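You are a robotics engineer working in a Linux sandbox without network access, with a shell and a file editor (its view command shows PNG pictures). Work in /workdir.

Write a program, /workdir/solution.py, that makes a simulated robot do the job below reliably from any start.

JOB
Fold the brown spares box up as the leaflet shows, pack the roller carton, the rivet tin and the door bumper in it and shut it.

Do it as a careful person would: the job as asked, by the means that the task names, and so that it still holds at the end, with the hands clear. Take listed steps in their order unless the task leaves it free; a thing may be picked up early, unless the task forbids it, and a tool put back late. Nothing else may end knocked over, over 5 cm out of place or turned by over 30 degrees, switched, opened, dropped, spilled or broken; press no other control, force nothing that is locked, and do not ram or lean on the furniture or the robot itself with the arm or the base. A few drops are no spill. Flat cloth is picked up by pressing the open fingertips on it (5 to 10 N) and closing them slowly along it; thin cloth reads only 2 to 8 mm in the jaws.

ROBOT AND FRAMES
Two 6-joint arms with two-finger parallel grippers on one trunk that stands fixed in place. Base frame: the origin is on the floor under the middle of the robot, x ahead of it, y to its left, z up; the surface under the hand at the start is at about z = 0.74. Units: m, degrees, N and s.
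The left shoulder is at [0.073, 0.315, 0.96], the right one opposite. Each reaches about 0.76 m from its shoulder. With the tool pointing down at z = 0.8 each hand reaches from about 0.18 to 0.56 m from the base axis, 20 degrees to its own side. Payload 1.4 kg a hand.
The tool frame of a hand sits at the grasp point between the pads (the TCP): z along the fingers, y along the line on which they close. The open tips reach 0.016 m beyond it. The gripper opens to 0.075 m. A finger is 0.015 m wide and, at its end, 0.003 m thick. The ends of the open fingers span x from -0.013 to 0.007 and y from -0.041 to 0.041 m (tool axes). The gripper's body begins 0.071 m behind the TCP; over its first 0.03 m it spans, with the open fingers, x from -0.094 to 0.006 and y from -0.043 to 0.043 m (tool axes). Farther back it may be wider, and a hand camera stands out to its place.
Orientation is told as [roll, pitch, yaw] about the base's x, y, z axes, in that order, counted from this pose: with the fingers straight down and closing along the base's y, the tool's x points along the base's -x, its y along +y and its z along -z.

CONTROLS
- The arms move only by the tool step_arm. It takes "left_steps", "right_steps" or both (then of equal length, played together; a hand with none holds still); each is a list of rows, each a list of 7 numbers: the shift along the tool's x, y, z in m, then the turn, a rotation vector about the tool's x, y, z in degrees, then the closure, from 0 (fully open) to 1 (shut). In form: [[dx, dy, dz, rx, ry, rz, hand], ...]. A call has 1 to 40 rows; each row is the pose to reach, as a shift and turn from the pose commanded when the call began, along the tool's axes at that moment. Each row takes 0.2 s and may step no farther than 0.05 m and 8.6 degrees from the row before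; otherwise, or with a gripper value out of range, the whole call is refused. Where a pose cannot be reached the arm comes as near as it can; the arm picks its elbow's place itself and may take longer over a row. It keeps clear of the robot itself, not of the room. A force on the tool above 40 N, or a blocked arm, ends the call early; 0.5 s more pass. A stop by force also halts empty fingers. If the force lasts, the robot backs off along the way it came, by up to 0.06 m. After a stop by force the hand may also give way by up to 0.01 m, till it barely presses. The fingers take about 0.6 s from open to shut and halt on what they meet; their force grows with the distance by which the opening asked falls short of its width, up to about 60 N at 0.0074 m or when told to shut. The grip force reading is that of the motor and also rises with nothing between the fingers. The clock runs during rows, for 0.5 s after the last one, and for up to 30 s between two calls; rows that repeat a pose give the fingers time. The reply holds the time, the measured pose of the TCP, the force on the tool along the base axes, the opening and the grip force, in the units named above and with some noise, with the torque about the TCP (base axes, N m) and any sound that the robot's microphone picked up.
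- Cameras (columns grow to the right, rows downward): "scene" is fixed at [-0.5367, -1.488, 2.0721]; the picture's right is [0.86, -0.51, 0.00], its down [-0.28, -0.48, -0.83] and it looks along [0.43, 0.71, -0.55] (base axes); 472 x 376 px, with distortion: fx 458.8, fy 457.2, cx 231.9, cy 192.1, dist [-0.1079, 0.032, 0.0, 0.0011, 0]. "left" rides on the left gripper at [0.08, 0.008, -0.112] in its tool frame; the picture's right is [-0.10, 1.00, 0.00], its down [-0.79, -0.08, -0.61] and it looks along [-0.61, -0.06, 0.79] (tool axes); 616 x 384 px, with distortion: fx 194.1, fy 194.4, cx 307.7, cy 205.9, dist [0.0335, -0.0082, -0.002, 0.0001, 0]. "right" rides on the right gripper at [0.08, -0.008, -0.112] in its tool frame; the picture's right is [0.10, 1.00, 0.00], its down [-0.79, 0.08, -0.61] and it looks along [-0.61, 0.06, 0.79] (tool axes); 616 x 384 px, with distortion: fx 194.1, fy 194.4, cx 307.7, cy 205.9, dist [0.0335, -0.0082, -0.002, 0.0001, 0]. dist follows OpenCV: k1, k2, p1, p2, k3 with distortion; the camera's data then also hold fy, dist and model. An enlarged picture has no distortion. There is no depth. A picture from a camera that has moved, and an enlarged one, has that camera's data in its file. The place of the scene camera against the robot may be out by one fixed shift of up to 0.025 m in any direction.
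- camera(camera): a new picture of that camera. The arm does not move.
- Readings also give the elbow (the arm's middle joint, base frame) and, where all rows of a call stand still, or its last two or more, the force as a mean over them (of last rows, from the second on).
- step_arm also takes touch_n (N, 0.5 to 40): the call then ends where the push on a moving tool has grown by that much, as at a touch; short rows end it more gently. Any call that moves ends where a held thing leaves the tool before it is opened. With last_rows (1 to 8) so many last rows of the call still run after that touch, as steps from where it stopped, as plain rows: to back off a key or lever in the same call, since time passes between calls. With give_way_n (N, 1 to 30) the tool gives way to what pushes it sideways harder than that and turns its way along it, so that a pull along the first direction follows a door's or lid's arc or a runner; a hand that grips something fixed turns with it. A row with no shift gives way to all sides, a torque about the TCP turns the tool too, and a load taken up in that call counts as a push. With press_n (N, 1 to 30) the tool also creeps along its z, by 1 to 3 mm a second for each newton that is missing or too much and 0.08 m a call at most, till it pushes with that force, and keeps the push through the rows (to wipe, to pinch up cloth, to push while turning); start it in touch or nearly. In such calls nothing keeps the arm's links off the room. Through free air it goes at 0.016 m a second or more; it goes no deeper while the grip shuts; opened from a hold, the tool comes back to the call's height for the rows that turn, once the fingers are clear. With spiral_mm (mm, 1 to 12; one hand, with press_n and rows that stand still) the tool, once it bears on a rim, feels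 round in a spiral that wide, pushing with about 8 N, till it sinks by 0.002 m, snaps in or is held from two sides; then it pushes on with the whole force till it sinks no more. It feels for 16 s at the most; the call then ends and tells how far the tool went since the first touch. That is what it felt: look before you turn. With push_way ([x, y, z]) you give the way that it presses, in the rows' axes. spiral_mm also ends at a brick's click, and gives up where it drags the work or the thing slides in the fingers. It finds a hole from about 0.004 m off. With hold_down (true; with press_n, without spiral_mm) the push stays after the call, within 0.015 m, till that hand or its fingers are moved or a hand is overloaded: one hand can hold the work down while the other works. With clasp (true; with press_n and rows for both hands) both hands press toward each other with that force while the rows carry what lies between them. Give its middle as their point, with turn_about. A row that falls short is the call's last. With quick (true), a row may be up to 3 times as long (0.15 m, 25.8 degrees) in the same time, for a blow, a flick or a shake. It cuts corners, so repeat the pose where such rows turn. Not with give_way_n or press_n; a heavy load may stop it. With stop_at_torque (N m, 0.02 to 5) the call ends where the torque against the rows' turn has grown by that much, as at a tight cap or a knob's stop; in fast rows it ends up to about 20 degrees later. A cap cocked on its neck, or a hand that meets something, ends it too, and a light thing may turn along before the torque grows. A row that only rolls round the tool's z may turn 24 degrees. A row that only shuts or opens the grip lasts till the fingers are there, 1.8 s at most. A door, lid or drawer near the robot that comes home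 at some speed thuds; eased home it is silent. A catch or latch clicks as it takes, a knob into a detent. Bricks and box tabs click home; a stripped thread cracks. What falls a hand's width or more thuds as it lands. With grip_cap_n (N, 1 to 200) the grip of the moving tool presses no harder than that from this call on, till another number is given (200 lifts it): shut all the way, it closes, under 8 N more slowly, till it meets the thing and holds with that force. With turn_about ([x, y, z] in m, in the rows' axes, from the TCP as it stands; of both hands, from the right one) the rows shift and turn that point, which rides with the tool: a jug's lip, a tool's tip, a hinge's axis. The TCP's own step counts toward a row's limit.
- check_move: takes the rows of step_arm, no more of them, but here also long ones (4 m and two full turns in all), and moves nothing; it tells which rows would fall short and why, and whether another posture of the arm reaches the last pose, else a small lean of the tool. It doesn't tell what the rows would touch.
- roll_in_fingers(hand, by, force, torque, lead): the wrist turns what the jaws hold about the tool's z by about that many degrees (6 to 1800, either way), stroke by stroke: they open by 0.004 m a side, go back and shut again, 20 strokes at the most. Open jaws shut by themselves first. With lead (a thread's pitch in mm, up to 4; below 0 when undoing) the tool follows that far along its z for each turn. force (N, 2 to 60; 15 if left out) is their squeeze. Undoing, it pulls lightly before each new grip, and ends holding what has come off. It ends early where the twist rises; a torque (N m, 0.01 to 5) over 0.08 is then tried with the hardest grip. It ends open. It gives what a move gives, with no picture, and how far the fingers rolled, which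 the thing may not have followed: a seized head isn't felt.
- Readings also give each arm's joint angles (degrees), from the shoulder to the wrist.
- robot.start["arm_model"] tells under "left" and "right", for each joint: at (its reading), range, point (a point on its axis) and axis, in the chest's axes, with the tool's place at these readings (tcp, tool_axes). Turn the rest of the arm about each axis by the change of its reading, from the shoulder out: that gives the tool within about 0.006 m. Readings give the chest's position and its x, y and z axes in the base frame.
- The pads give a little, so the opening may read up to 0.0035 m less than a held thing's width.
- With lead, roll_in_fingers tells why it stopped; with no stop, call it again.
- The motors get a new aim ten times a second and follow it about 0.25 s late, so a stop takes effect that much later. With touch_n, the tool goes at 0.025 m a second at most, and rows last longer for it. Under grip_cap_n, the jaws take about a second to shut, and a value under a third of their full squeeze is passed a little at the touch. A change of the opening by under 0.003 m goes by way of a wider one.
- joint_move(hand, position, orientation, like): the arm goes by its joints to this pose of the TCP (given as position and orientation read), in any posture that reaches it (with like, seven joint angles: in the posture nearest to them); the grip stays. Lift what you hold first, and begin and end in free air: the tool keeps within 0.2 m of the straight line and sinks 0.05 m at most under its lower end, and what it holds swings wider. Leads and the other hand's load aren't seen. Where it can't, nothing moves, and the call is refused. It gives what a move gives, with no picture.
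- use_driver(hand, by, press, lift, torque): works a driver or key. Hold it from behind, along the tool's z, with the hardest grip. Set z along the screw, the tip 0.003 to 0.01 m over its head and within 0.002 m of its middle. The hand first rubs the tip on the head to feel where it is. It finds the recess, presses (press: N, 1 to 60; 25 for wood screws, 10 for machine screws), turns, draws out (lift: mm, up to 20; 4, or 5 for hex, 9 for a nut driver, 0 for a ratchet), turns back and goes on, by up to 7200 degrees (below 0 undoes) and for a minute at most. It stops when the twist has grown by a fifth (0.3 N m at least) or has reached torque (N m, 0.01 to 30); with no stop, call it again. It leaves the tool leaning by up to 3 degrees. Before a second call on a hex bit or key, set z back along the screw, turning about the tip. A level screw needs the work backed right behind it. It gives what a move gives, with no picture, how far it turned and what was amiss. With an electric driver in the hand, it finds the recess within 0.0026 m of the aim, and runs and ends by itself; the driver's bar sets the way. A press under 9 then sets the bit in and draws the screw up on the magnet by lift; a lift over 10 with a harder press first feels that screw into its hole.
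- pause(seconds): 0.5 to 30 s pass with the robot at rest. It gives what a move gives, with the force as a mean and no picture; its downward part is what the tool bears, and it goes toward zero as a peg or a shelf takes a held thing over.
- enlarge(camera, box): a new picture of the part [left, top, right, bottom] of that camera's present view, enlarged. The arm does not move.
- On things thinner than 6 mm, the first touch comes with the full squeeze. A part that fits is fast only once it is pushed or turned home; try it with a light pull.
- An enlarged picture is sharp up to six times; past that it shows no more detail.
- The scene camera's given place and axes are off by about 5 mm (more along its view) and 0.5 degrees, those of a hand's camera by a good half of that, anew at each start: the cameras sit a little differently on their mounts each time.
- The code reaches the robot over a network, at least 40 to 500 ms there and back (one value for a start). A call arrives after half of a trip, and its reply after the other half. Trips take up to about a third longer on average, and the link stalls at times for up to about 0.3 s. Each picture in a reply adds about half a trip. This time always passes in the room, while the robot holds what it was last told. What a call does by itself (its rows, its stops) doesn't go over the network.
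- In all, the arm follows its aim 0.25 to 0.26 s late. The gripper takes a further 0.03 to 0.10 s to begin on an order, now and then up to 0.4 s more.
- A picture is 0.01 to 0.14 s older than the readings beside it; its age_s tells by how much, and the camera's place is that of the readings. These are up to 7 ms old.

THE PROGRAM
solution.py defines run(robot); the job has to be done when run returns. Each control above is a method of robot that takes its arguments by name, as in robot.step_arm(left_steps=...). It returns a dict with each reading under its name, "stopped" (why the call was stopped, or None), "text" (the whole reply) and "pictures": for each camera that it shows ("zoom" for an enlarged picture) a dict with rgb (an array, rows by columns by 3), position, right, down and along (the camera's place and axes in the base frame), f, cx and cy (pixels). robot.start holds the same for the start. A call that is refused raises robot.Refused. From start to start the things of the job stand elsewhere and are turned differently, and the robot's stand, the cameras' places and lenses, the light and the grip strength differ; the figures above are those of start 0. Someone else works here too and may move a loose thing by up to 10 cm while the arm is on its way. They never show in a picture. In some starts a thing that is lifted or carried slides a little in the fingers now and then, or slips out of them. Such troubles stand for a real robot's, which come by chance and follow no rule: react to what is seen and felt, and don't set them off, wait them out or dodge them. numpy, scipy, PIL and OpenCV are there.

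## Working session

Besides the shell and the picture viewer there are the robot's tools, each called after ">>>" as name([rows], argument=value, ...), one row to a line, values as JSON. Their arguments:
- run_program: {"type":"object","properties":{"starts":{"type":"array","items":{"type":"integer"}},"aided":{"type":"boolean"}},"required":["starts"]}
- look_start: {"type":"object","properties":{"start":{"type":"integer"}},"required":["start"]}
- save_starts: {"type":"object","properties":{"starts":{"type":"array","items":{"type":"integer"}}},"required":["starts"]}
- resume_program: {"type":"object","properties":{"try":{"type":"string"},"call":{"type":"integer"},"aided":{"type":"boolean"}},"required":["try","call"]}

Start 0 reads:
clock: 0.0
left_position: [0.2617, 0.5885, 0.9543]
left_orientation: [1.8, 0.2, 0.3]
left_wrist_force: [0.6, -0.7, -0.2]
left_ft_torque: [0.03, -0.01, 0.01]
left_opening: 0.075
left_grip_force: 0.0
left_joint angles: [-49.0, 22.8, 0.0, 83.0, 73.0, 91.3, -48.7]
left_elbow: [0.1401, 0.3922, 1.2032]
right_position: [0.2686, -0.0572, 0.9824]
right_orientation: [0.4, -0.7, 0.4]
right_wrist_force: [-0.4, -0.7, -0.3]
right_ft_torque: [0.0, 0.01, -0.01]
right_opening: 0.075
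right_grip_force: 0.0
right_joint angles: [44.0, 16.5, 0.0, 84.9, 77.8, 90.2, 43.7]
right_elbow: [0.129, -0.2341, 1.213]
chest position: [0.0001, -0.0001, 0.9599]
chest axes: [[1.0, 0.0004, 0.0], [-0.0004, 1.0, 0.0], [0.0, 0.0, 1.0]]
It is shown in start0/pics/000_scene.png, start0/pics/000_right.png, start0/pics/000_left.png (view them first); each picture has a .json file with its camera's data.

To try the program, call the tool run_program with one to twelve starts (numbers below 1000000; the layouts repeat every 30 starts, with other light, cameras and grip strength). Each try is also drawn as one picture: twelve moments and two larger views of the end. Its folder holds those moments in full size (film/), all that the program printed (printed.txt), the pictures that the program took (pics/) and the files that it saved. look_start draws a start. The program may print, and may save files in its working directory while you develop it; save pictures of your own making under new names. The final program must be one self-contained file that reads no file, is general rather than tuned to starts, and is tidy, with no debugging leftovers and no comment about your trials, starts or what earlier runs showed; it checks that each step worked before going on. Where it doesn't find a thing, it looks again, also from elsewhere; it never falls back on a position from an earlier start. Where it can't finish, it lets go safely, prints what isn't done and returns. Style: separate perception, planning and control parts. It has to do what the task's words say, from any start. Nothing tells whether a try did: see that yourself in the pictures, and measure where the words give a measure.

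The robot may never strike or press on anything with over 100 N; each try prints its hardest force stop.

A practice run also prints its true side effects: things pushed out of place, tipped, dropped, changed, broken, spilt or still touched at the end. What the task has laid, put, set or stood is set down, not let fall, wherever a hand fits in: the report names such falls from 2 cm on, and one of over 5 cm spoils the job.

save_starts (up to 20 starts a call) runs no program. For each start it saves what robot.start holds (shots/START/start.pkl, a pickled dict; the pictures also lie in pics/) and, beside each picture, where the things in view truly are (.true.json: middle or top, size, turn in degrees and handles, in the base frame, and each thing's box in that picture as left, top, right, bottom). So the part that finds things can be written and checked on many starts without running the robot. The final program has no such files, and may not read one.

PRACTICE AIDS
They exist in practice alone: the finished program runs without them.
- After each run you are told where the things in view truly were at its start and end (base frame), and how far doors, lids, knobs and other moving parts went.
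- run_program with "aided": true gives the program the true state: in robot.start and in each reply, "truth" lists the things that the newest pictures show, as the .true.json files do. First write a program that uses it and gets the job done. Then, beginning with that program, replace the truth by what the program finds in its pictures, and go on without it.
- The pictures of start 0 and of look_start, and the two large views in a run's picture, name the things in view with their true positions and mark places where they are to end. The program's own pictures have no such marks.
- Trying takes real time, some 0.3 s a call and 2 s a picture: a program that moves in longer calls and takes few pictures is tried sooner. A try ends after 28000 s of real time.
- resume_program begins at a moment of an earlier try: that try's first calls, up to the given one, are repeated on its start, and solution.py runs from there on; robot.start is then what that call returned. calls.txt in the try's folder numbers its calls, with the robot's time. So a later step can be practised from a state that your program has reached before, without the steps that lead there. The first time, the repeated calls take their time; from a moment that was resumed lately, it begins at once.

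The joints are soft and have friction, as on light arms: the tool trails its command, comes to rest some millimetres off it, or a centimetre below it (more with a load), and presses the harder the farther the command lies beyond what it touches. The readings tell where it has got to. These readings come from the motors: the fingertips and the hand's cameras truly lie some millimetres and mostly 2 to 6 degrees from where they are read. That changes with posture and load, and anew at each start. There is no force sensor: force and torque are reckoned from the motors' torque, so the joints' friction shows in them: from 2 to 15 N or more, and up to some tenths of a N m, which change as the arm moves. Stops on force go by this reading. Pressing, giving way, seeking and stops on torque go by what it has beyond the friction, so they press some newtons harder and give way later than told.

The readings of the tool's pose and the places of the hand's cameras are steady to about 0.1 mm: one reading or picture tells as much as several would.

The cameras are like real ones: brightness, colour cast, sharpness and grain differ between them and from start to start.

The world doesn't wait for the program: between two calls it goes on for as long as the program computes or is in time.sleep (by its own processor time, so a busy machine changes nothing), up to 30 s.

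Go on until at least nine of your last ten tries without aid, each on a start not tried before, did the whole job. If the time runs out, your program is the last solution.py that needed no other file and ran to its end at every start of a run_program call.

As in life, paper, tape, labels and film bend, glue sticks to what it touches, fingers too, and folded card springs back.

```bash
cd /workdir && ls -laR . | head -50 && for f in start0/pics/*.json; do echo $f; cat $f; echo; done; nproc; free -g; python3 -c "import cv2, numpy, scipy; print(cv2.__version__, numpy.__version__, scipy.__version__)"; python3 --version; pip list 2>/dev/null
```

```text
.:
total 16
drwxr-xr-x  4 agent agent 4096 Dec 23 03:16 .
drwxr-xr-x 22 root  root  4096 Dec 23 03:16 ..
drwxr-xr-x  2 agent agent 4096 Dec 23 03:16 pics
drwxr-xr-x  3 agent agent 4096 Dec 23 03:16 start0

./pics:
total 8
drwxr-xr-x 2 agent agent 4096 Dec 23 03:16 .
drwxr-xr-x 4 agent agent 4096 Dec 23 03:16 ..

./start0:
total 12
drwxr-xr-x 3 agent agent 4096 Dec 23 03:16 .
drwxr-xr-x 4 agent agent 4096 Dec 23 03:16 ..
drwxr-xr-x 2 agent agent 4096 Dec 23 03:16 pics

./start0/pics:
total 976
drwxr-xr-x 2 agent agent   4096 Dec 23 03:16 .
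drwxr-xr-x 3 agent agent   4096 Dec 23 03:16 ..
-rw-r--r-- 1 agent agent    274 Jan  1  1970 000_left.json
-rw-r--r-- 1 agent agent 372223 Jan  1  1970 000_left.png
-rw-r--r-- 1 agent agent    276 Jan  1  1970 000_right.json
-rw-r--r-- 1 agent agent 356059 Jan  1  1970 000_right.png
-rw-r--r-- 1 agent agent    273 Jan  1  1970 000_scene.json
-rw-r--r-- 1 agent agent 246467 Jan  1  1970 000_scene.png
start0/pics/000_left.json
{"position": [0.1818, 0.5925, 1.0672], "right": [0.093, 0.9952, 0.0311], "down": [0.789, -0.0928, 0.6073], "along": [0.6073, -0.032, -0.7938], "f": 194.1, "cx": 307.7, "cy": 205.9, "fy": 194.4, "dist": [0.0335, -0.0082, -0.002, 0.0001, 0], "model": "radial", "age_s": 0.026}
start0/pics/000_right.json
{"position": [0.1877, -0.0656, 1.0933], "right": [-0.1036, 0.9946, 0.006], "down": [0.7781, 0.0773, 0.6234], "along": [0.6197, 0.0693, -0.7818], "f": 194.1, "cx": 307.7, "cy": 205.9, "fy": 194.4, "dist": [0.0335, -0.0082, -0.002, 0.0001, 0], "model": "radial", "age_s": 0.026}
start0/pics/000_scene.json
{"position": [-0.5367, -1.488, 2.0721], "right": [0.8588, -0.5123, 0.0], "down": [-0.2843, -0.4766, -0.8319], "along": [0.4261, 0.7145, -0.5549], "f": 458.8, "cx": 231.9, "cy": 192.1, "fy": 457.2, "dist": [-0.1079, 0.032, 0.0, 0.0011, 0], "model": "radial", "age_s": 0.042}
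2
               total        used        free      shared  buff/cache   available
Mem:               3           0           3           0           0           3
Swap:              0           0           0
4.12.0 2.3.5 1.16.1
Python 3.13.15
```

View /workdir/start0/pics/000_scene.png

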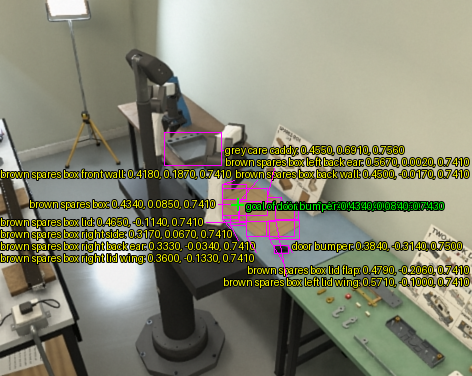

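View /workdir/start0/pics/000_right.png

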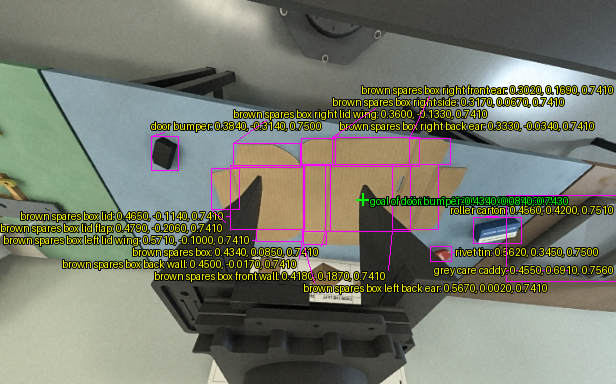

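View /workdir/start0/pics/000_left.png

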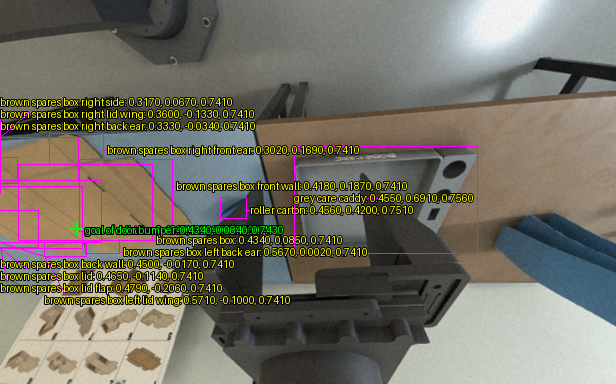

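>>> save_starts(starts=[0,1,2,3,4,5,6,7,8,9,10,11,12,13,14,15,16,17,18,19])

```text
shots/0: start.pkl, pics/000_scene.true.json, pics/000_right.true.json, pics/000_left.true.json
shots/1: start.pkl, pics/000_scene.true.json, pics/000_right.true.json, pics/000_left.true.json
shots/2: start.pkl, pics/000_scene.true.json, pics/000_right.true.json, pics/000_left.true.json
shots/3: start.pkl, pics/000_scene.true.json, pics/000_right.true.json, pics/000_left.true.json
shots/4: start.pkl, pics/000_scene.true.json, pics/000_right.true.json, pics/000_left.true.json
shots/5: start.pkl, pics/000_scene.true.json, pics/000_right.true.json, pics/000_left.true.json
shots/6: start.pkl, pics/000_scene.true.json, pics/000_right.true.json, pics/000_left.true.json
shots/7: start.pkl, pics/000_scene.true.json, pics/000_right.true.json, pics/000_left.true.json
shots/8: start.pkl, pics/000_scene.true.json, pics/000_right.true.json, pics/000_left.true.json
shots/9: start.pkl, pics/000_scene.true.json, pics/000_right.true.json, pics/000_left.true.json
shots/10: start.pkl, pics/000_scene.true.json, pics/000_right.true.json, pics/000_left.true.json
shots/11: start.pkl, pics/000_scene.true.json, pics/000_right.true.json, pics/000_left.true.json
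shots/12: start.pkl, pics/000_scene.true.json, pics/000_right.true.json, pics/000_left.true.json
shots/13: start.pkl, pics/000_scene.true.json, pics/000_right.true.json, pics/000_left.true.json
shots/14: start.pkl, pics/000_scene.true.json, pics/000_right.true.json, pics/000_left.true.json
shots/15: start.pkl, pics/000_scene.true.json, pics/000_right.true.json, pics/000_left.true.json
shots/16: start.pkl, pics/000_scene.true.json, pics/000_right.true.json, pics/000_left.true.json
shots/17: start.pkl, pics/000_scene.true.json, pics/000_right.true.json, pics/000_left.true.json
shots/18: start.pkl, pics/000_scene.true.json, pics/000_right.true.json, pics/000_left.true.json
shots/19: start.pkl, pics/000_scene.true.json, pics/000_right.true.json, pics/000_left.true.json
```

```bash
cd /workdir && ls shots/0 shots/0/pics; python3 -c "
import json
for c in ['right']:
    d=json.load(open(f'shots/0/pics/000_{c}.true.json'))
    print(type(d))
    for k in (d if isinstance(d,list) else d.items()): print(k)
import pickle
s=pickle.load(open('shots/0/start.pkl','rb'))
for k,v in s.items():
    if k!='pictures': print(k,v)
for k,v in s['pictures'].items(): print(k,{a:(b if a!='rgb' else b.shape) for a,b in v.items()})
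"
```

```text
shots/0:
pics
start.pkl

shots/0/pics:
000_left.json
000_left.png
000_left.true.json
000_right.json
000_right.png
000_right.true.json
000_scene.json
000_scene.png
000_scene.true.json
<class 'dict'>
('time_s', 0.0)
('things', [{'name': 'brown spares box', 'centre': [0.434, 0.085, 0.741], 'size': [0.183, 0.153, 0.003], 'yaw': -171.0, 'tilt': 0, 'foot_top_z': [0.74, 0.743], 'box': [325, 164, 410, 231]}, {'name': 'roller carton', 'centre': [0.456, 0.42, 0.751], 'size': [0.075, 0.048, 0.022], 'yaw': 120.0, 'tilt': 0, 'foot_top_z': [0.74, 0.762], 'box': [473, 217, 521, 243]}, {'name': 'brown spares box inside', 'top': [0.434, 0.084, 0.743], 'size': [0.156, 0.116], 'yaw': -171.0}, {'name': 'rivet tin', 'centre': [0.562, 0.345, 0.75], 'size': [0.046, 0.046, 0.02], 'yaw': -131.0, 'tilt': 0, 'foot_top_z': [0.74, 0.761], 'box': [430, 246, 451, 261]}, {'name': 'door bumper', 'centre': [0.384, -0.314, 0.75], 'size': [0.06, 0.026, 0.021], 'yaw': 154.0, 'tilt': 0, 'foot_top_z': [0.74, 0.761], 'box': [151, 136, 178, 170]}, {'name': 'brown spares box right back ear', 'centre': [0.333, -0.034, 0.741], 'handles': [[0.341, -0.056, 0.741]], 'moves': 'turns', 'axis': [-0.99, -0.15, 0.0], 'pivot': [0.328, -0.005, 0.741], 'now': 0.0, 'shut_open': [90.0, 0.0], 'box': [301, 138, 335, 164]}, {'name': 'brown spares box right lid wing', 'centre': [0.36, -0.133, 0.741], 'handles': [[0.345, -0.148, 0.741]], 'moves': 'turns', 'axis': [-0.15, 0.99, 0.0], 'pivot': [0.379, -0.127, 0.741], 'now': 0.0, 'shut_open': [90.0, 0.0], 'box': [233, 143, 300, 167]}, {'name': 'brown spares box right side', 'centre': [0.317, 0.067, 0.741], 'moves': 'turns', 'axis': [-0.15, 0.99, 0.0], 'pivot': [0.344, 0.071, 0.741], 'now': 0.0, 'shut_open': [90.0, 0.0], 'box': [332, 137, 419, 166]}, {'name': 'brown spares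 box back wall', 'centre': [0.45, -0.017, 0.741], 'moves': 'turns', 'axis': [-0.99, -0.15, 0.0], 'pivot': [0.446, 0.01, 0.741], 'now': -0.0, 'shut_open': [90.0, 0.0], 'box': [303, 165, 330, 231]}, {'name': 'grey care caddy', 'centre': [0.455, 0.691, 0.756], 'size': [0.283, 0.235, 0.032], 'yaw': -90.0, 'tilt': 0, 'foot_top_z': [0.74, 0.772], 'box': [506, 195, 639, 281]}, {'name': 'brown spares box lid', 'centre': [0.465, -0.114, 0.741], 'moves': 'turns', 'axis': [-0.99, -0.15, 0.0], 'pivot': [0.454, -0.043, 0.741], 'now': 0.0, 'shut_open': [90.0, 0.0], 'box': [230, 165, 304, 229]}, {'name': 'brown spares box right front ear', 'centre': [0.302, 0.169, 0.741], 'handles': [[0.303, 0.192, 0.741]], 'moves': 'turns', 'axis': [0.99, 0.15, 0.0], 'pivot': [0.306, 0.14, 0.741], 'now': -0.0, 'shut_open': [90.0, 0.0], 'box': [409, 138, 450, 164]}, {'name': 'brown spares box lid flap', 'centre': [0.479, -0.206, 0.741], 'handles': [[0.482, -0.221, 0.741]], 'moves': 'turns', 'axis': [-0.99, -0.15, 0.0], 'pivot': [0.476, -0.184, 0.741], 'now': 0.0, 'shut_open': [90.0, 0.0], 'box': [211, 168, 239, 209]}, {'name': 'brown spares box front wall', 'centre': [0.418, 0.187, 0.741], 'moves': 'turns', 'axis': [0.99, 0.15, 0.0], 'pivot': [0.422, 0.161, 0.741], 'now': -0.0, 'shut_open': [90.0, 0.0], 'box': [392, 164, 438, 229]}, {'name': 'brown spares box left back ear', 'centre': [0.567, 0.002, 0.741], 'handles': [[0.56, -0.022, 0.741]], 'moves': 'turns', 'axis': [-0.99, -0.15, 0.0], 'pivot': [0.563, 0.031, 0.741], 'now': 0.0, 'shut_open': [90.0, 0.0], 'box': [303, 231, 326, 244]}, {'name': 'brown spares box left lid wing', 'centre': [0.571, -0.1, 0.741], 'handles': [[0.59, -0.11, 0.741]], 'moves': 'turns', 'axis': [0.15, -0.99, 0.0], 'pivot': [0.551, -0.1, 0.741], 'now': 0.0, 'shut_open': [90.0,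 0.0], 'box': [256, 229, 302, 241]}])
stopped None
text clock: 0.0
left_position: [0.2617, 0.5885, 0.9543]
left_orientation: [1.8, 0.2, 0.3]
left_wrist_force: [0.6, -0.7, -0.2]
left_ft_torque: [0.03, -0.01, 0.01]
left_opening: 0.075
left_grip_force: 0.0
left_joint angles: [-49.0, 22.8, 0.0, 83.0, 73.0, 91.3, -48.7]
left_elbow: [0.1401, 0.3922, 1.2032]
right_position: [0.2686, -0.0572, 0.9824]
right_orientation: [0.4, -0.7, 0.4]
right_wrist_force: [-0.4, -0.7, -0.3]
right_ft_torque: [0.0, 0.01, -0.01]
right_opening: 0.075
right_grip_force: 0.0
right_joint angles: [44.0, 16.5, 0.0, 84.9, 77.8, 90.2, 43.7]
right_elbow: [0.129, -0.2341, 1.213]
chest position: [0.0001, -0.0001, 0.9599]
chest axes: [[1.0, 0.0004, 0.0], [-0.0004, 1.0, 0.0], [0.0, 0.0, 1.0]]
clock 0.0
left_position [0.2617, 0.5885, 0.9543]
left_orientation [1.8, 0.2, 0.3]
left_wrist_force [0.6, -0.7, -0.2]
left_ft_torque [0.03, -0.01, 0.01]
left_opening 0.075
left_grip_force 0.0
left_joint angles [-49.0, 22.8, 0.0, 83.0, 73.0, 91.3, -48.7]
left_elbow [0.1401, 0.3922, 1.2032]
right_position [0.2686, -0.0572, 0.9824]
right_orientation [0.4, -0.7, 0.4]
right_wrist_force [-0.4, -0.7, -0.3]
right_ft_torque [0.0, 0.01, -0.01]
right_opening 0.075
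right_grip_force 0.0
right_joint angles [44.0, 16.5, 0.0, 84.9, 77.8, 90.2, 43.7]
right_elbow [0.129, -0.2341, 1.213]
chest position [0.0001, -0.0001, 0.9599]
chest axes [[1.0, 0.0004, 0.0], [-0.0004, 1.0, 0.0], [0.0, 0.0, 1.0]]
arm_model {'left': {'at': [-48.96, 22.77, 0.0, 83.05, 73.0, 91.32, -48.75], 'range': [[-148.0, 173.0], [-88.0, 118.0], [0.0, 0.0], [2.0, 175.0], [-88.0, 88.0], [2.0, 178.0], [-118.0, 118.0]], 'point': [[0.06, 0.3, -0.0409], [0.0731, 0.3151, 0.0], [0.0731, 0.3151, 0.0], [0.1402, 0.3921, 0.2434], [0.3057, 0.5823, 0.2344], [0.3326, 0.6132, 0.1612], [0.3066, 0.5845, 0.1251]], 'axis': [[0.0, 0.0, -1.0], [-0.7543, 0.6565, 0.0], [0.0, 0.0, 0.0], [-0.7543, 0.6565, 0.0], [-0.7543, 0.6565, 0.0], [0.6564, 0.7541, 0.0206], [0.0039, -0.0306, 0.9995]], 'slides': [False, False, False, False, False, False, False], 'tcp': [0.2621, 0.5884, -0.0057], 'tool_axes': [[-1.0, -0.0041, 0.0038], [-0.004, 0.9995, 0.0306], [-0.0039, 0.0306, -0.9995]]}, 'right': {'at': [43.99, 16.54, 0.0, 84.92, 77.76, 90.23, 43.66], 'range': [[-148.0, 173.0], [-88.0, 118.0], [0.0, 0.0], [2.0, 175.0], [-88.0, 88.0], [2.0, 178.0], [-118.0, 118.0]], 'point': [[0.06, -0.3, -0.0409], [0.0744, -0.2861, 0.0], [0.0744, -0.2861, 0.0], [0.1284, -0.2339, 0.2531], [0.3098, -0.0588, 0.2632], [0.3389, -0.0307, 0.1898], [0.3109, -0.0579, 0.1539]], 'axis': [[0.0, 0.0, 1.0], [-0.6946, 0.7194, 0.0], [0.0, 0.0, 0.0], [-0.6946, 0.7194, 0.0], [-0.6946, 0.7194, 0.0], [-0.7194, -0.6945, -0.0136], [0.0125, 0.0066, -0.9999]], 'slides': [False, False, False, False, False, False, False], 'tcp': [0.2686, -0.0573, 0.0224], 'tool_axes': [[-0.9999, -0.0058, -0.0126], [-0.0058, 1.0, 0.0066], [0.0125, 0.0066, -0.9999]]}}
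scene {'position': array([-0.5367, -1.488 ,  2.0721]), 'right': array([ 0.8588, -0.5123,  0.    ]), 'down': array([-0.2843, -0.4766, -0.8319]), 'along': array([ 0.4261,  0.7145, -0.5549]), 'f': 458.8, 'cx': 231.9, 'cy': 192.1, 'fy': 457.2, 'dist': array([-0.1079,  0.032 ,  0.    ,  0.0011,  0.    ]), 'model': 'radial', 'age_s': 0.042, 'rgb': (376, 472, 3)}
right {'position': array([ 0.1877, -0.0656,  1.0933]), 'right': array([-0.1036,  0.9946,  0.006 ]), 'down': array([0.7781, 0.0773, 0.6234]), 'along': array([ 0.6197,  0.0693, -0.7818]), 'f': 194.1, 'cx': 307.7, 'cy': 205.9, 'fy': 194.4, 'dist': array([ 0.0335, -0.0082, -0.002 ,  0.0001,  0.    ]), 'model': 'radial', 'age_s': 0.026, 'rgb': (384, 616, 3)}
left {'position': array([0.1818, 0.5925, 1.0672]), 'right': array([0.093 , 0.9952, 0.0311]), 'down': array([ 0.789 , -0.0928,  0.6073]), 'along': array([ 0.6073, -0.032 , -0.7938]), 'f': 194.1, 'cx': 307.7, 'cy': 205.9, 'fy': 194.4, 'dist': array([ 0.0335, -0.0082, -0.002 ,  0.0001,  0.    ]), 'model': 'radial', 'age_s': 0.026, 'rgb': (384, 616, 3)}
```

View /workdir/shots/0/pics/000_right.png

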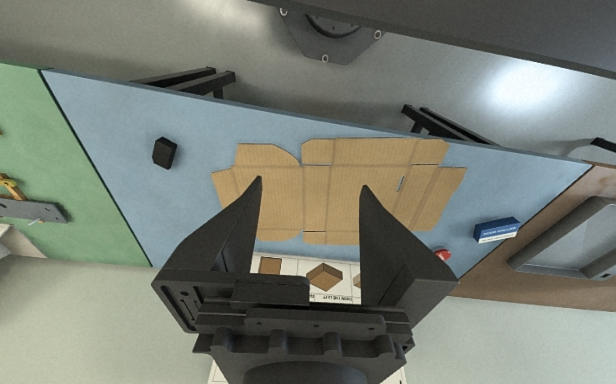

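View /workdir/shots/0/pics/000_scene.png

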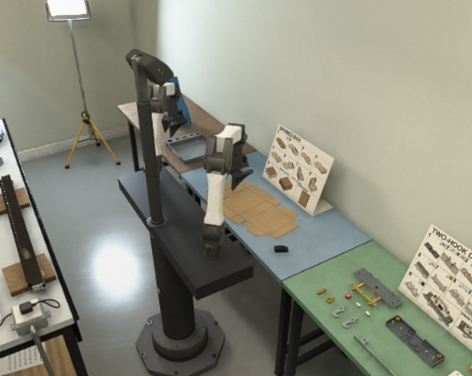

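```bash
cd /workdir && cat > survey.py <<'E'
import json,pickle,sys,glob
for s in sorted(int(p.split('/')[1]) for p in glob.glob('shots/*')):
    T={}
    for c in ['scene','right','left']:
        d=json.load(open(f'shots/{s}/pics/000_{c}.true.json'))
        for t in d['things']: T[t['name']]=t
    st=pickle.load(open(f'shots/{s}/start.pkl','rb'))
    print('==',s,st['left_position'],st['right_position'],st['pictures']['scene']['position'],st['pictures']['scene']['rgb'].shape,st['pictures']['right']['rgb'].shape,st['pictures']['right']['f'], st['chest position'])
    for n,t in T.items():
        if 'size' in t: print('   ',n,t.get('centre',t.get('top')),t['size'],t['yaw'])
    if s<2:
        for n,t in T.items():
            if 'size' not in t: print('      ',{k:v for k,v in t.items() if k!='box'})
E
python3 survey.py
python3 -c "
from PIL import Image
W=Image.new('RGB',(616*3,384*4))
for i in range(12):
    W.paste(Image.open(f'shots/{i}/pics/000_right.png'),((i%3)*616,(i//3)*384))
W.save('/tmp/m.png')
W=Image.new('RGB',(472*4,376*3))
for i in range(12):
    W.paste(Image.open(f'shots/{i}/pics/000_scene.png'),((i%4)*472,(i//4)*376))
W.save('/tmp/m2.png')
"
```

```text
== 0 [0.2617, 0.5885, 0.9543] [0.2686, -0.0572, 0.9824] [-0.5367 -1.488   2.0721] (376, 472, 3) (384, 616, 3) 194.1 [0.0001, -0.0001, 0.9599]
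    brown spares box [0.434, 0.085, 0.741] [0.183, 0.153, 0.003] -171.0
    roller carton [0.456, 0.42, 0.751] [0.075, 0.048, 0.022] 120.0
    brown spares box inside [0.434, 0.084, 0.743] [0.156, 0.116] -171.0
    rivet tin [0.562, 0.345, 0.75] [0.046, 0.046, 0.02] -131.0
    door bumper [0.384, -0.314, 0.75] [0.06, 0.026, 0.021] 154.0
    grey care caddy [0.455, 0.691, 0.756] [0.283, 0.235, 0.032] -90.0
       {'name': 'brown spares box right back ear', 'centre': [0.333, -0.034, 0.741], 'handles': [[0.341, -0.056, 0.741]], 'moves': 'turns', 'axis': [-0.99, -0.15, 0.0], 'pivot': [0.328, -0.005, 0.741], 'now': 0.0, 'shut_open': [90.0, 0.0]}
       {'name': 'brown spares box right lid wing', 'centre': [0.36, -0.133, 0.741], 'handles': [[0.345, -0.148, 0.741]], 'moves': 'turns', 'axis': [-0.15, 0.99, 0.0], 'pivot': [0.379, -0.127, 0.741], 'now': 0.0, 'shut_open': [90.0, 0.0]}
       {'name': 'brown spares box right side', 'centre': [0.317, 0.067, 0.741], 'moves': 'turns', 'axis': [-0.15, 0.99, 0.0], 'pivot': [0.344, 0.071, 0.741], 'now': 0.0, 'shut_open': [90.0, 0.0]}
       {'name': 'brown spares box back wall', 'centre': [0.45, -0.017, 0.741], 'moves': 'turns', 'axis': [-0.99, -0.15, 0.0], 'pivot': [0.446, 0.01, 0.741], 'now': -0.0, 'shut_open': [90.0, 0.0]}
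       {'name': 'brown spares box lid', 'centre': [0.465, -0.114, 0.741], 'moves': 'turns', 'axis': [-0.99, -0.15, 0.0], 'pivot': [0.454, -0.043, 0.741], 'now': 0.0, 'shut_open': [90.0, 0.0]}
       {'name': 'brown spares box right front ear', 'centre': [0.302, 0.169, 0.741], 'handles': [[0.303, 0.192, 0.741]], 'moves': 'turns', 'axis': [0.99, 0.15, 0.0], 'pivot': [0.306, 0.14, 0.741], 'now': -0.0, 'shut_open': [90.0, 0.0]}
       {'name': 'brown spares box lid flap', 'centre': [0.479, -0.206, 0.741], 'handles': [[0.482, -0.221, 0.741]], 'moves': 'turns', 'axis': [-0.99, -0.15, 0.0], 'pivot': [0.476, -0.184, 0.741], 'now': 0.0, 'shut_open': [90.0, 0.0]}
       {'name': 'brown spares box front wall', 'centre': [0.418, 0.187, 0.741], 'moves': 'turns', 'axis': [0.99, 0.15, 0.0], 'pivot': [0.422, 0.161, 0.741], 'now': -0.0, 'shut_open': [90.0, 0.0]}
       {'name': 'brown spares box left back ear', 'centre': [0.567, 0.002, 0.741], 'handles': [[0.56, -0.022, 0.741]], 'moves': 'turns', 'axis': [-0.99, -0.15, 0.0], 'pivot': [0.563, 0.031, 0.741], 'now': 0.0, 'shut_open': [90.0, 0.0]}
       {'name': 'brown spares box left lid wing', 'centre': [0.571, -0.1, 0.741], 'handles': [[0.59, -0.11, 0.741]], 'moves': 'turns', 'axis': [0.15, -0.99, 0.0], 'pivot': [0.551, -0.1, 0.741], 'now': 0.0, 'shut_open': [90.0, 0.0]}
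== 1 [0.373, 0.1979, 0.9528] [0.2631, -0.0732, 1.0189] [-0.4979 -0.9764  1.8367] (376, 472, 3) (384, 616, 3) 194.1 [-0.0001, -0.0001, 0.9599]
    brown spares box [0.411, -0.002, 0.741] [0.183, 0.153, 0.003] 161.0
    roller carton [0.349, 0.299, 0.751] [0.075, 0.048, 0.022] -126.0
    brown spares box inside [0.411, -0.004, 0.743] [0.156, 0.116] 161.0
    rivet tin [0.454, 0.375, 0.75] [0.046, 0.046, 0.02] 134.0
    door bumper [0.462, -0.346, 0.75] [0.06, 0.026, 0.021] -88.0
       {'name': 'brown spares box right front ear', 'centre': [0.333, 0.133, 0.741], 'handles': [[0.345, 0.153, 0.741]], 'moves': 'turns', 'axis': [0.94, -0.33, 0.0], 'pivot': [0.323, 0.106, 0.741], 'now': -0.0, 'shut_open': [90.0, 0.0]}
       {'name': 'brown spares box inner wall', 'centre': [0.464, 0.152, 0.741], 'handles': [[0.47, 0.169, 0.741]], 'moves': 'turns', 'axis': [0.94, -0.33, 0.0], 'pivot': [0.456, 0.127, 0.741], 'now': -0.0, 'shut_open': [90.0, 0.0]}
       {'name': 'brown spares box wall top', 'centre': [0.455, 0.124, 0.741], 'moves': 'turns', 'axis': [0.94, -0.33, 0.0], 'pivot': [0.454, 0.12, 0.741], 'now': -0.0, 'shut_open': [90.0, 0.0]}
       {'name': 'brown spares box front wall', 'centre': [0.445, 0.096, 0.741], 'moves': 'turns', 'axis': [0.94, -0.33, 0.0], 'pivot': [0.436, 0.07, 0.741], 'now': -0.0, 'shut_open': [90.0, 0.0]}
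       {'name': 'brown spares box right side', 'centre': [0.299, 0.037, 0.741], 'moves': 'turns', 'axis': [0.33, 0.94, 0.0], 'pivot': [0.325, 0.028, 0.741], 'now': -0.0, 'shut_open': [90.0, 0.0]}
       {'name': 'brown spares box right back ear', 'centre': [0.266, -0.06, 0.741], 'handles': [[0.263, -0.083, 0.741]], 'moves': 'turns', 'axis': [-0.94, 0.33, 0.0], 'pivot': [0.275, -0.032, 0.741], 'now': 0.0, 'shut_open': [90.0, 0.0]}
       {'name': 'brown spares box right lid wing', 'centre': [0.243, -0.16, 0.741], 'handles': [[0.223, -0.167, 0.741]], 'moves': 'turns', 'axis': [0.33, 0.94, 0.0], 'pivot': [0.263, -0.164, 0.741], 'now': 0.0, 'shut_open': [90.0, 0.0]}
       {'name': 'brown spares box back wall', 'centre': [0.377, -0.1, 0.741], 'moves': 'turns', 'axis': [-0.94, 0.33, 0.0], 'pivot': [0.386, -0.074, 0.741], 'now': -0.0, 'shut_open': [90.0, 0.0]}
       {'name': 'brown spares box lid', 'centre': [0.345, -0.192, 0.741], 'moves': 'turns', 'axis': [-0.94, 0.33, 0.0], 'pivot': [0.369, -0.125, 0.741], 'now': -0.0, 'shut_open': [90.0, 0.0]}
       {'name': 'brown spares box left front ear', 'centre': [0.556, 0.056, 0.741], 'handles': [[0.554, 0.081, 0.741]], 'moves': 'turns', 'axis': [0.94, -0.33, 0.0], 'pivot': [0.547, 0.028, 0.741], 'now': -0.0, 'shut_open': [90.0, 0.0]}
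       {'name': 'brown spares box lid flap', 'centre': [0.315, -0.281, 0.741], 'handles': [[0.31, -0.295, 0.741]], 'moves': 'turns', 'axis': [-0.94, 0.33, 0.0], 'pivot': [0.322, -0.26, 0.741], 'now': 0.0, 'shut_open': [90.0, 0.0]}
== 2 [0.2684, 0.0452, 0.9863] [0.3348, -0.2101, 0.9521] [-0.0106 -1.1001  1.7036] (376, 472, 3) (384, 616, 3) 194.1 [-0.0003, -0.0, 0.96]
    brown spares box [0.444, -0.064, 0.741] [0.183, 0.153, 0.003] 172.0
    roller carton [0.407, 0.222, 0.751] [0.075, 0.048, 0.022] -109.0
    brown spares box inside [0.444, -0.066, 0.743] [0.156, 0.116] 172.0
    rivet tin [0.665, 0.037, 0.75] [0.046, 0.046, 0.02] 44.0
    door bumper [0.418, -0.616, 0.75] [0.06, 0.026, 0.021] 154.0
== 3 [0.303, 0.2566, 1.0032] [0.2631, -0.069, 1.0089] [-0.4916 -1.0418  1.8069] (376, 472, 3) (384, 616, 3) 194.1 [0.0, -0.0, 0.96]
    brown spares box [0.413, 0.033, 0.741] [0.183, 0.153, 0.003] 161.0
    roller carton [0.375, 0.374, 0.751] [0.075, 0.048, 0.022] -55.0
    brown spares box inside [0.412, 0.032, 0.743] [0.156, 0.116] 161.0
    rivet tin [0.466, 0.381, 0.75] [0.046, 0.046, 0.02] -113.0
    door bumper [0.359, -0.356, 0.75] [0.06, 0.026, 0.021] -88.0
== 4 [0.3258, 0.2259, 0.9923] [0.2656, -0.0698, 0.9784] [0.2803 0.6326 1.4501] (376, 472, 3) (384, 616, 3) 194.1 [-0.0001, 0.0001, 0.96]
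    brown spares box [0.456, 0.071, 0.741] [0.183, 0.153, 0.003] -170.0
    roller carton [0.446, 0.313, 0.751] [0.075, 0.048, 0.022] 159.0
    brown spares box inside [0.456, 0.069, 0.743] [0.156, 0.116] -170.0
    rivet tin [0.618, 0.262, 0.75] [0.046, 0.046, 0.02] 154.0
    door bumper [0.384, -0.414, 0.75] [0.06, 0.026, 0.021] 24.0
== 5 [0.2546, 0.4741, 0.9889] [0.307, -0.1316, 0.9975] [0.1943 0.5963 1.5884] (376, 472, 3) (384, 616, 3) 194.1 [0.0001, -0.0, 0.96]
    brown spares box [0.453, -0.031, 0.741] [0.183, 0.153, 0.003] 141.0
    roller carton [0.523, 0.22, 0.751] [0.075, 0.048, 0.022] -154.0
    brown spares box inside [0.452, -0.032, 0.743] [0.156, 0.116] 141.0
    rivet tin [0.48, 0.319, 0.75] [0.046, 0.046, 0.02] -148.0
    door bumper [0.533, -0.345, 0.75] [0.06, 0.026, 0.021] 108.0
    grey care caddy [0.455, 0.591, 0.756] [0.283, 0.235, 0.032] -90.0
== 6 [0.3498, 0.1835, 0.9526] [0.32, -0.0921, 0.9526] [-0.1966 -0.9116  1.536 ] (376, 472, 3) (384, 616, 3) 194.1 [0.0003, -0.0002, 0.96]
    brown spares box [0.34, 0.038, 0.741] [0.183, 0.153, 0.003] -178.0
    roller carton [0.311, 0.293, 0.751] [0.075, 0.048, 0.022] 121.0
    brown spares box inside [0.34, 0.036, 0.743] [0.156, 0.116] -178.0
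    rivet tin [0.497, 0.269, 0.75] [0.046, 0.046, 0.02] -47.0
    door bumper [0.457, -0.359, 0.75] [0.06, 0.026, 0.021] -63.0
== 7 [0.3067, 0.1308, 0.9522] [0.3195, -0.0961, 0.9526] [ 0.1792 -0.5906  1.4864] (376, 472, 3) (384, 616, 3) 194.1 [0.0001, -0.0001, 0.9599]
    brown spares box [0.452, 0.001, 0.741] [0.183, 0.153, 0.003] 173.0
    roller carton [0.432, 0.239, 0.751] [0.075, 0.048, 0.022] 137.0
    brown spares box inside [0.452, -0.001, 0.743] [0.156, 0.116] 173.0
    rivet tin [0.436, 0.351, 0.75] [0.046, 0.046, 0.02] -103.0
    door bumper [0.469, -0.365, 0.75] [0.06, 0.026, 0.021] -42.0
== 8 [0.2631, 0.078, 1.0042] [0.3386, -0.2003, 0.9517] [ 0.0629 -0.6836  1.5429] (376, 472, 3) (384, 616, 3) 194.1 [-0.0002, -0.0, 0.96]
    brown spares box [0.44, -0.082, 0.741] [0.183, 0.153, 0.003] 167.0
    roller carton [0.356, 0.158, 0.751] [0.075, 0.048, 0.022] 7.0
    brown spares box inside [0.44, -0.083, 0.743] [0.156, 0.116] 167.0
    rivet tin [0.595, 0.172, 0.75] [0.046, 0.046, 0.02] -131.0
    door bumper [0.42, -0.512, 0.75] [0.06, 0.026, 0.021] 54.0
== 9 [0.3443, 0.1959, 0.9525] [0.323, -0.0869, 0.9527] [ 0.1011 -0.7852  1.3337] (376, 472, 3) (384, 616, 3) 194.1 [-0.0002, -0.0001, 0.9599]
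    brown spares box [0.462, 0.027, 0.741] [0.183, 0.153, 0.003] 170.0
    roller carton [0.416, 0.302, 0.751] [0.075, 0.048, 0.022] 56.0
    brown spares box inside [0.462, 0.025, 0.743] [0.156, 0.116] 170.0
    rivet tin [0.606, 0.315, 0.75] [0.046, 0.046, 0.02] -170.0
    door bumper [0.403, -0.436, 0.75] [0.06, 0.026, 0.021] -160.0
== 10 [0.3446, 0.1924, 0.9515] [0.2707, -0.0499, 0.9523] [ 0.0233 -0.9672  1.6386] (376, 472, 3) (384, 616, 3) 194.1 [-0.0001, -0.0001, 0.9601]
    brown spares box [0.362, 0.024, 0.741] [0.183, 0.153, 0.003] 169.0
    roller carton [0.4, 0.404, 0.751] [0.075, 0.048, 0.022] -26.0
    brown spares box inside [0.361, 0.022, 0.743] [0.156, 0.116] 169.0
    rivet tin [0.49, 0.319, 0.75] [0.046, 0.046, 0.02] -178.0
    door bumper [0.335, -0.389, 0.75] [0.06, 0.026, 0.021] 24.0
== 11 [0.2999, 0.3973, 0.9501] [0.2712, -0.194, 1.0257] [ 0.0544 -0.8373  1.4297] (376, 472, 3) (384, 616, 3) 194.1 [-0.0, 0.0, 0.9601]
    brown spares box [0.459, -0.175, 0.741] [0.183, 0.153, 0.003] 164.0
    roller carton [0.417, 0.108, 0.751] [0.075, 0.048, 0.022] 34.0
    brown spares box inside [0.459, -0.176, 0.743] [0.156, 0.116] 164.0
    rivet tin [0.569, 0.088, 0.75] [0.046, 0.046, 0.02] 14.0
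    door bumper [0.535, -0.565, 0.75] [0.06, 0.026, 0.021] 92.0
    grey care caddy [0.455, 0.491, 0.756] [0.283, 0.235, 0.032] -90.0
== 12 [0.3172, 0.0882, 0.9556] [0.2909, -0.1656, 0.9839] [-0.2582 -1.3239  1.8842] (376, 472, 3) (384, 616, 3) 194.1 [0.0001, -0.0001, 0.9602]
    brown spares box [0.361, -0.073, 0.741] [0.183, 0.153, 0.003] 170.0
    roller carton [0.36, 0.181, 0.751] [0.075, 0.048, 0.022] 108.0
    brown spares box inside [0.36, -0.075, 0.743] [0.156, 0.116] 170.0
    rivet tin [0.487, 0.273, 0.75] [0.046, 0.046, 0.02] -133.0
    door bumper [0.521, -0.501, 0.75] [0.06, 0.026, 0.021] 173.0
== 13 [0.3598, 0.1676, 0.9525] [0.3164, -0.112, 0.9523] [-0.3341 -1.095   1.9453] (376, 472, 3) (384, 616, 3) 194.1 [-0.0, -0.0, 0.96]
    brown spares box [0.374, -0.031, 0.741] [0.183, 0.153, 0.003] 161.0
    roller carton [0.361, 0.262, 0.751] [0.075, 0.048, 0.022] -31.0
    brown spares box inside [0.373, -0.033, 0.743] [0.156, 0.116] 161.0
    rivet tin [0.457, 0.249, 0.75] [0.046, 0.046, 0.02] -120.0
    door bumper [0.388, -0.428, 0.75] [0.06, 0.026, 0.021] 64.0
== 14 [0.2604, 0.0781, 1.0076] [0.3621, -0.1598, 0.9513] [ 0.117  -0.8098  1.3844] (376, 472, 3) (384, 616, 3) 194.1 [-0.0001, -0.0001, 0.9601]
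    brown spares box [0.346, -0.064, 0.741] [0.183, 0.153, 0.003] -168.0
    roller carton [0.268, 0.272, 0.751] [0.075, 0.048, 0.022] -161.0
    brown spares box inside [0.347, -0.065, 0.743] [0.156, 0.116] -168.0
    rivet tin [0.545, 0.264, 0.75] [0.046, 0.046, 0.02] -122.0
    door bumper [0.304, -0.447, 0.75] [0.06, 0.026, 0.021] -24.0
    leaflet [0.605, -0.095, 0.885] [0.42, 0.136, 0.29] -91.0
== 15 [0.3489, 0.335, 0.9513] [0.2694, -0.0536, 0.9843] [ 0.0356 -0.6319  1.3701] (376, 472, 3) (384, 616, 3) 194.1 [-0.0001, -0.0001, 0.9598]
    brown spares box [0.422, 0.076, 0.741] [0.183, 0.153, 0.003] 168.0
    roller carton [0.478, 0.392, 0.751] [0.075, 0.048, 0.022] 85.0
    brown spares box inside [0.421, 0.075, 0.743] [0.156, 0.116] 168.0
    rivet tin [0.345, 0.332, 0.75] [0.046, 0.046, 0.02] 168.0
    door bumper [0.3, -0.29, 0.75] [0.06, 0.026, 0.021] 62.0
== 16 [0.3187, 0.1056, 0.9521] [0.3067, -0.1339, 0.9845] [ 0.1746 -0.8538  1.3392] (376, 472, 3) (384, 616, 3) 194.1 [0.0001, 0.0, 0.9599]
    brown spares box [0.43, -0.068, 0.741] [0.183, 0.153, 0.003] 171.0
    roller carton [0.306, 0.211, 0.751] [0.075, 0.048, 0.022] 154.0
    brown spares box inside [0.43, -0.069, 0.743] [0.156, 0.116] 171.0
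    rivet tin [0.503, 0.262, 0.75] [0.046, 0.046, 0.02] 134.0
    door bumper [0.293, -0.453, 0.75] [0.06, 0.026, 0.021] 180.0
== 17 [0.2693, 0.0423, 0.9518] [0.3313, -0.364, 0.9915] [-0.0864 -0.8584  1.3296] (376, 472, 3) (384, 616, 3) 194.1 [-0.0001, -0.0002, 0.96]
    brown spares box [0.416, -0.154, 0.741] [0.183, 0.153, 0.003] 163.0
    roller carton [0.281, 0.073, 0.751] [0.075, 0.048, 0.022] 54.0
    brown spares box inside [0.415, -0.155, 0.743] [0.156, 0.116] 163.0
    rivet tin [0.369, 0.146, 0.75] [0.046, 0.046, 0.02] 2.0
    door bumper [0.327, -0.58, 0.75] [0.06, 0.026, 0.021] 71.0
== 18 [0.3214, 0.1022, 0.9533] [0.2976, -0.1521, 0.9769] [-0.0339 -0.936   1.6323] (376, 472, 3) (384, 616, 3) 194.1 [0.0001, -0.0001, 0.96]
    brown spares box [0.423, -0.131, 0.741] [0.183, 0.153, 0.003] -22.0
    roller carton [0.364, 0.248, 0.751] [0.075, 0.048, 0.022] -15.0
    brown spares box inside [0.424, -0.13, 0.743] [0.156, 0.116] -22.0
    rivet tin [0.495, 0.286, 0.75] [0.046, 0.046, 0.02] -4.0
    door bumper [0.376, -0.396, 0.75] [0.06, 0.026, 0.021] -160.0
== 19 [0.3162, 0.1061, 0.9527] [0.3365, -0.2055, 0.9518] [-0.1773 -1.4537  1.6978] (376, 472, 3) (384, 616, 3) 194.1 [-0.0, -0.0001, 0.9601]
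    brown spares box [0.35, -0.069, 0.741] [0.183, 0.153, 0.003] -171.0
    roller carton [0.329, 0.247, 0.751] [0.075, 0.048, 0.022] -17.0
    brown spares box inside [0.351, -0.07, 0.743] [0.156, 0.116] -171.0
    rivet tin [0.232, 0.195, 0.75] [0.046, 0.046, 0.02] 20.0
    door bumper [0.36, -0.476, 0.75] [0.06, 0.026, 0.021] -64.0
```

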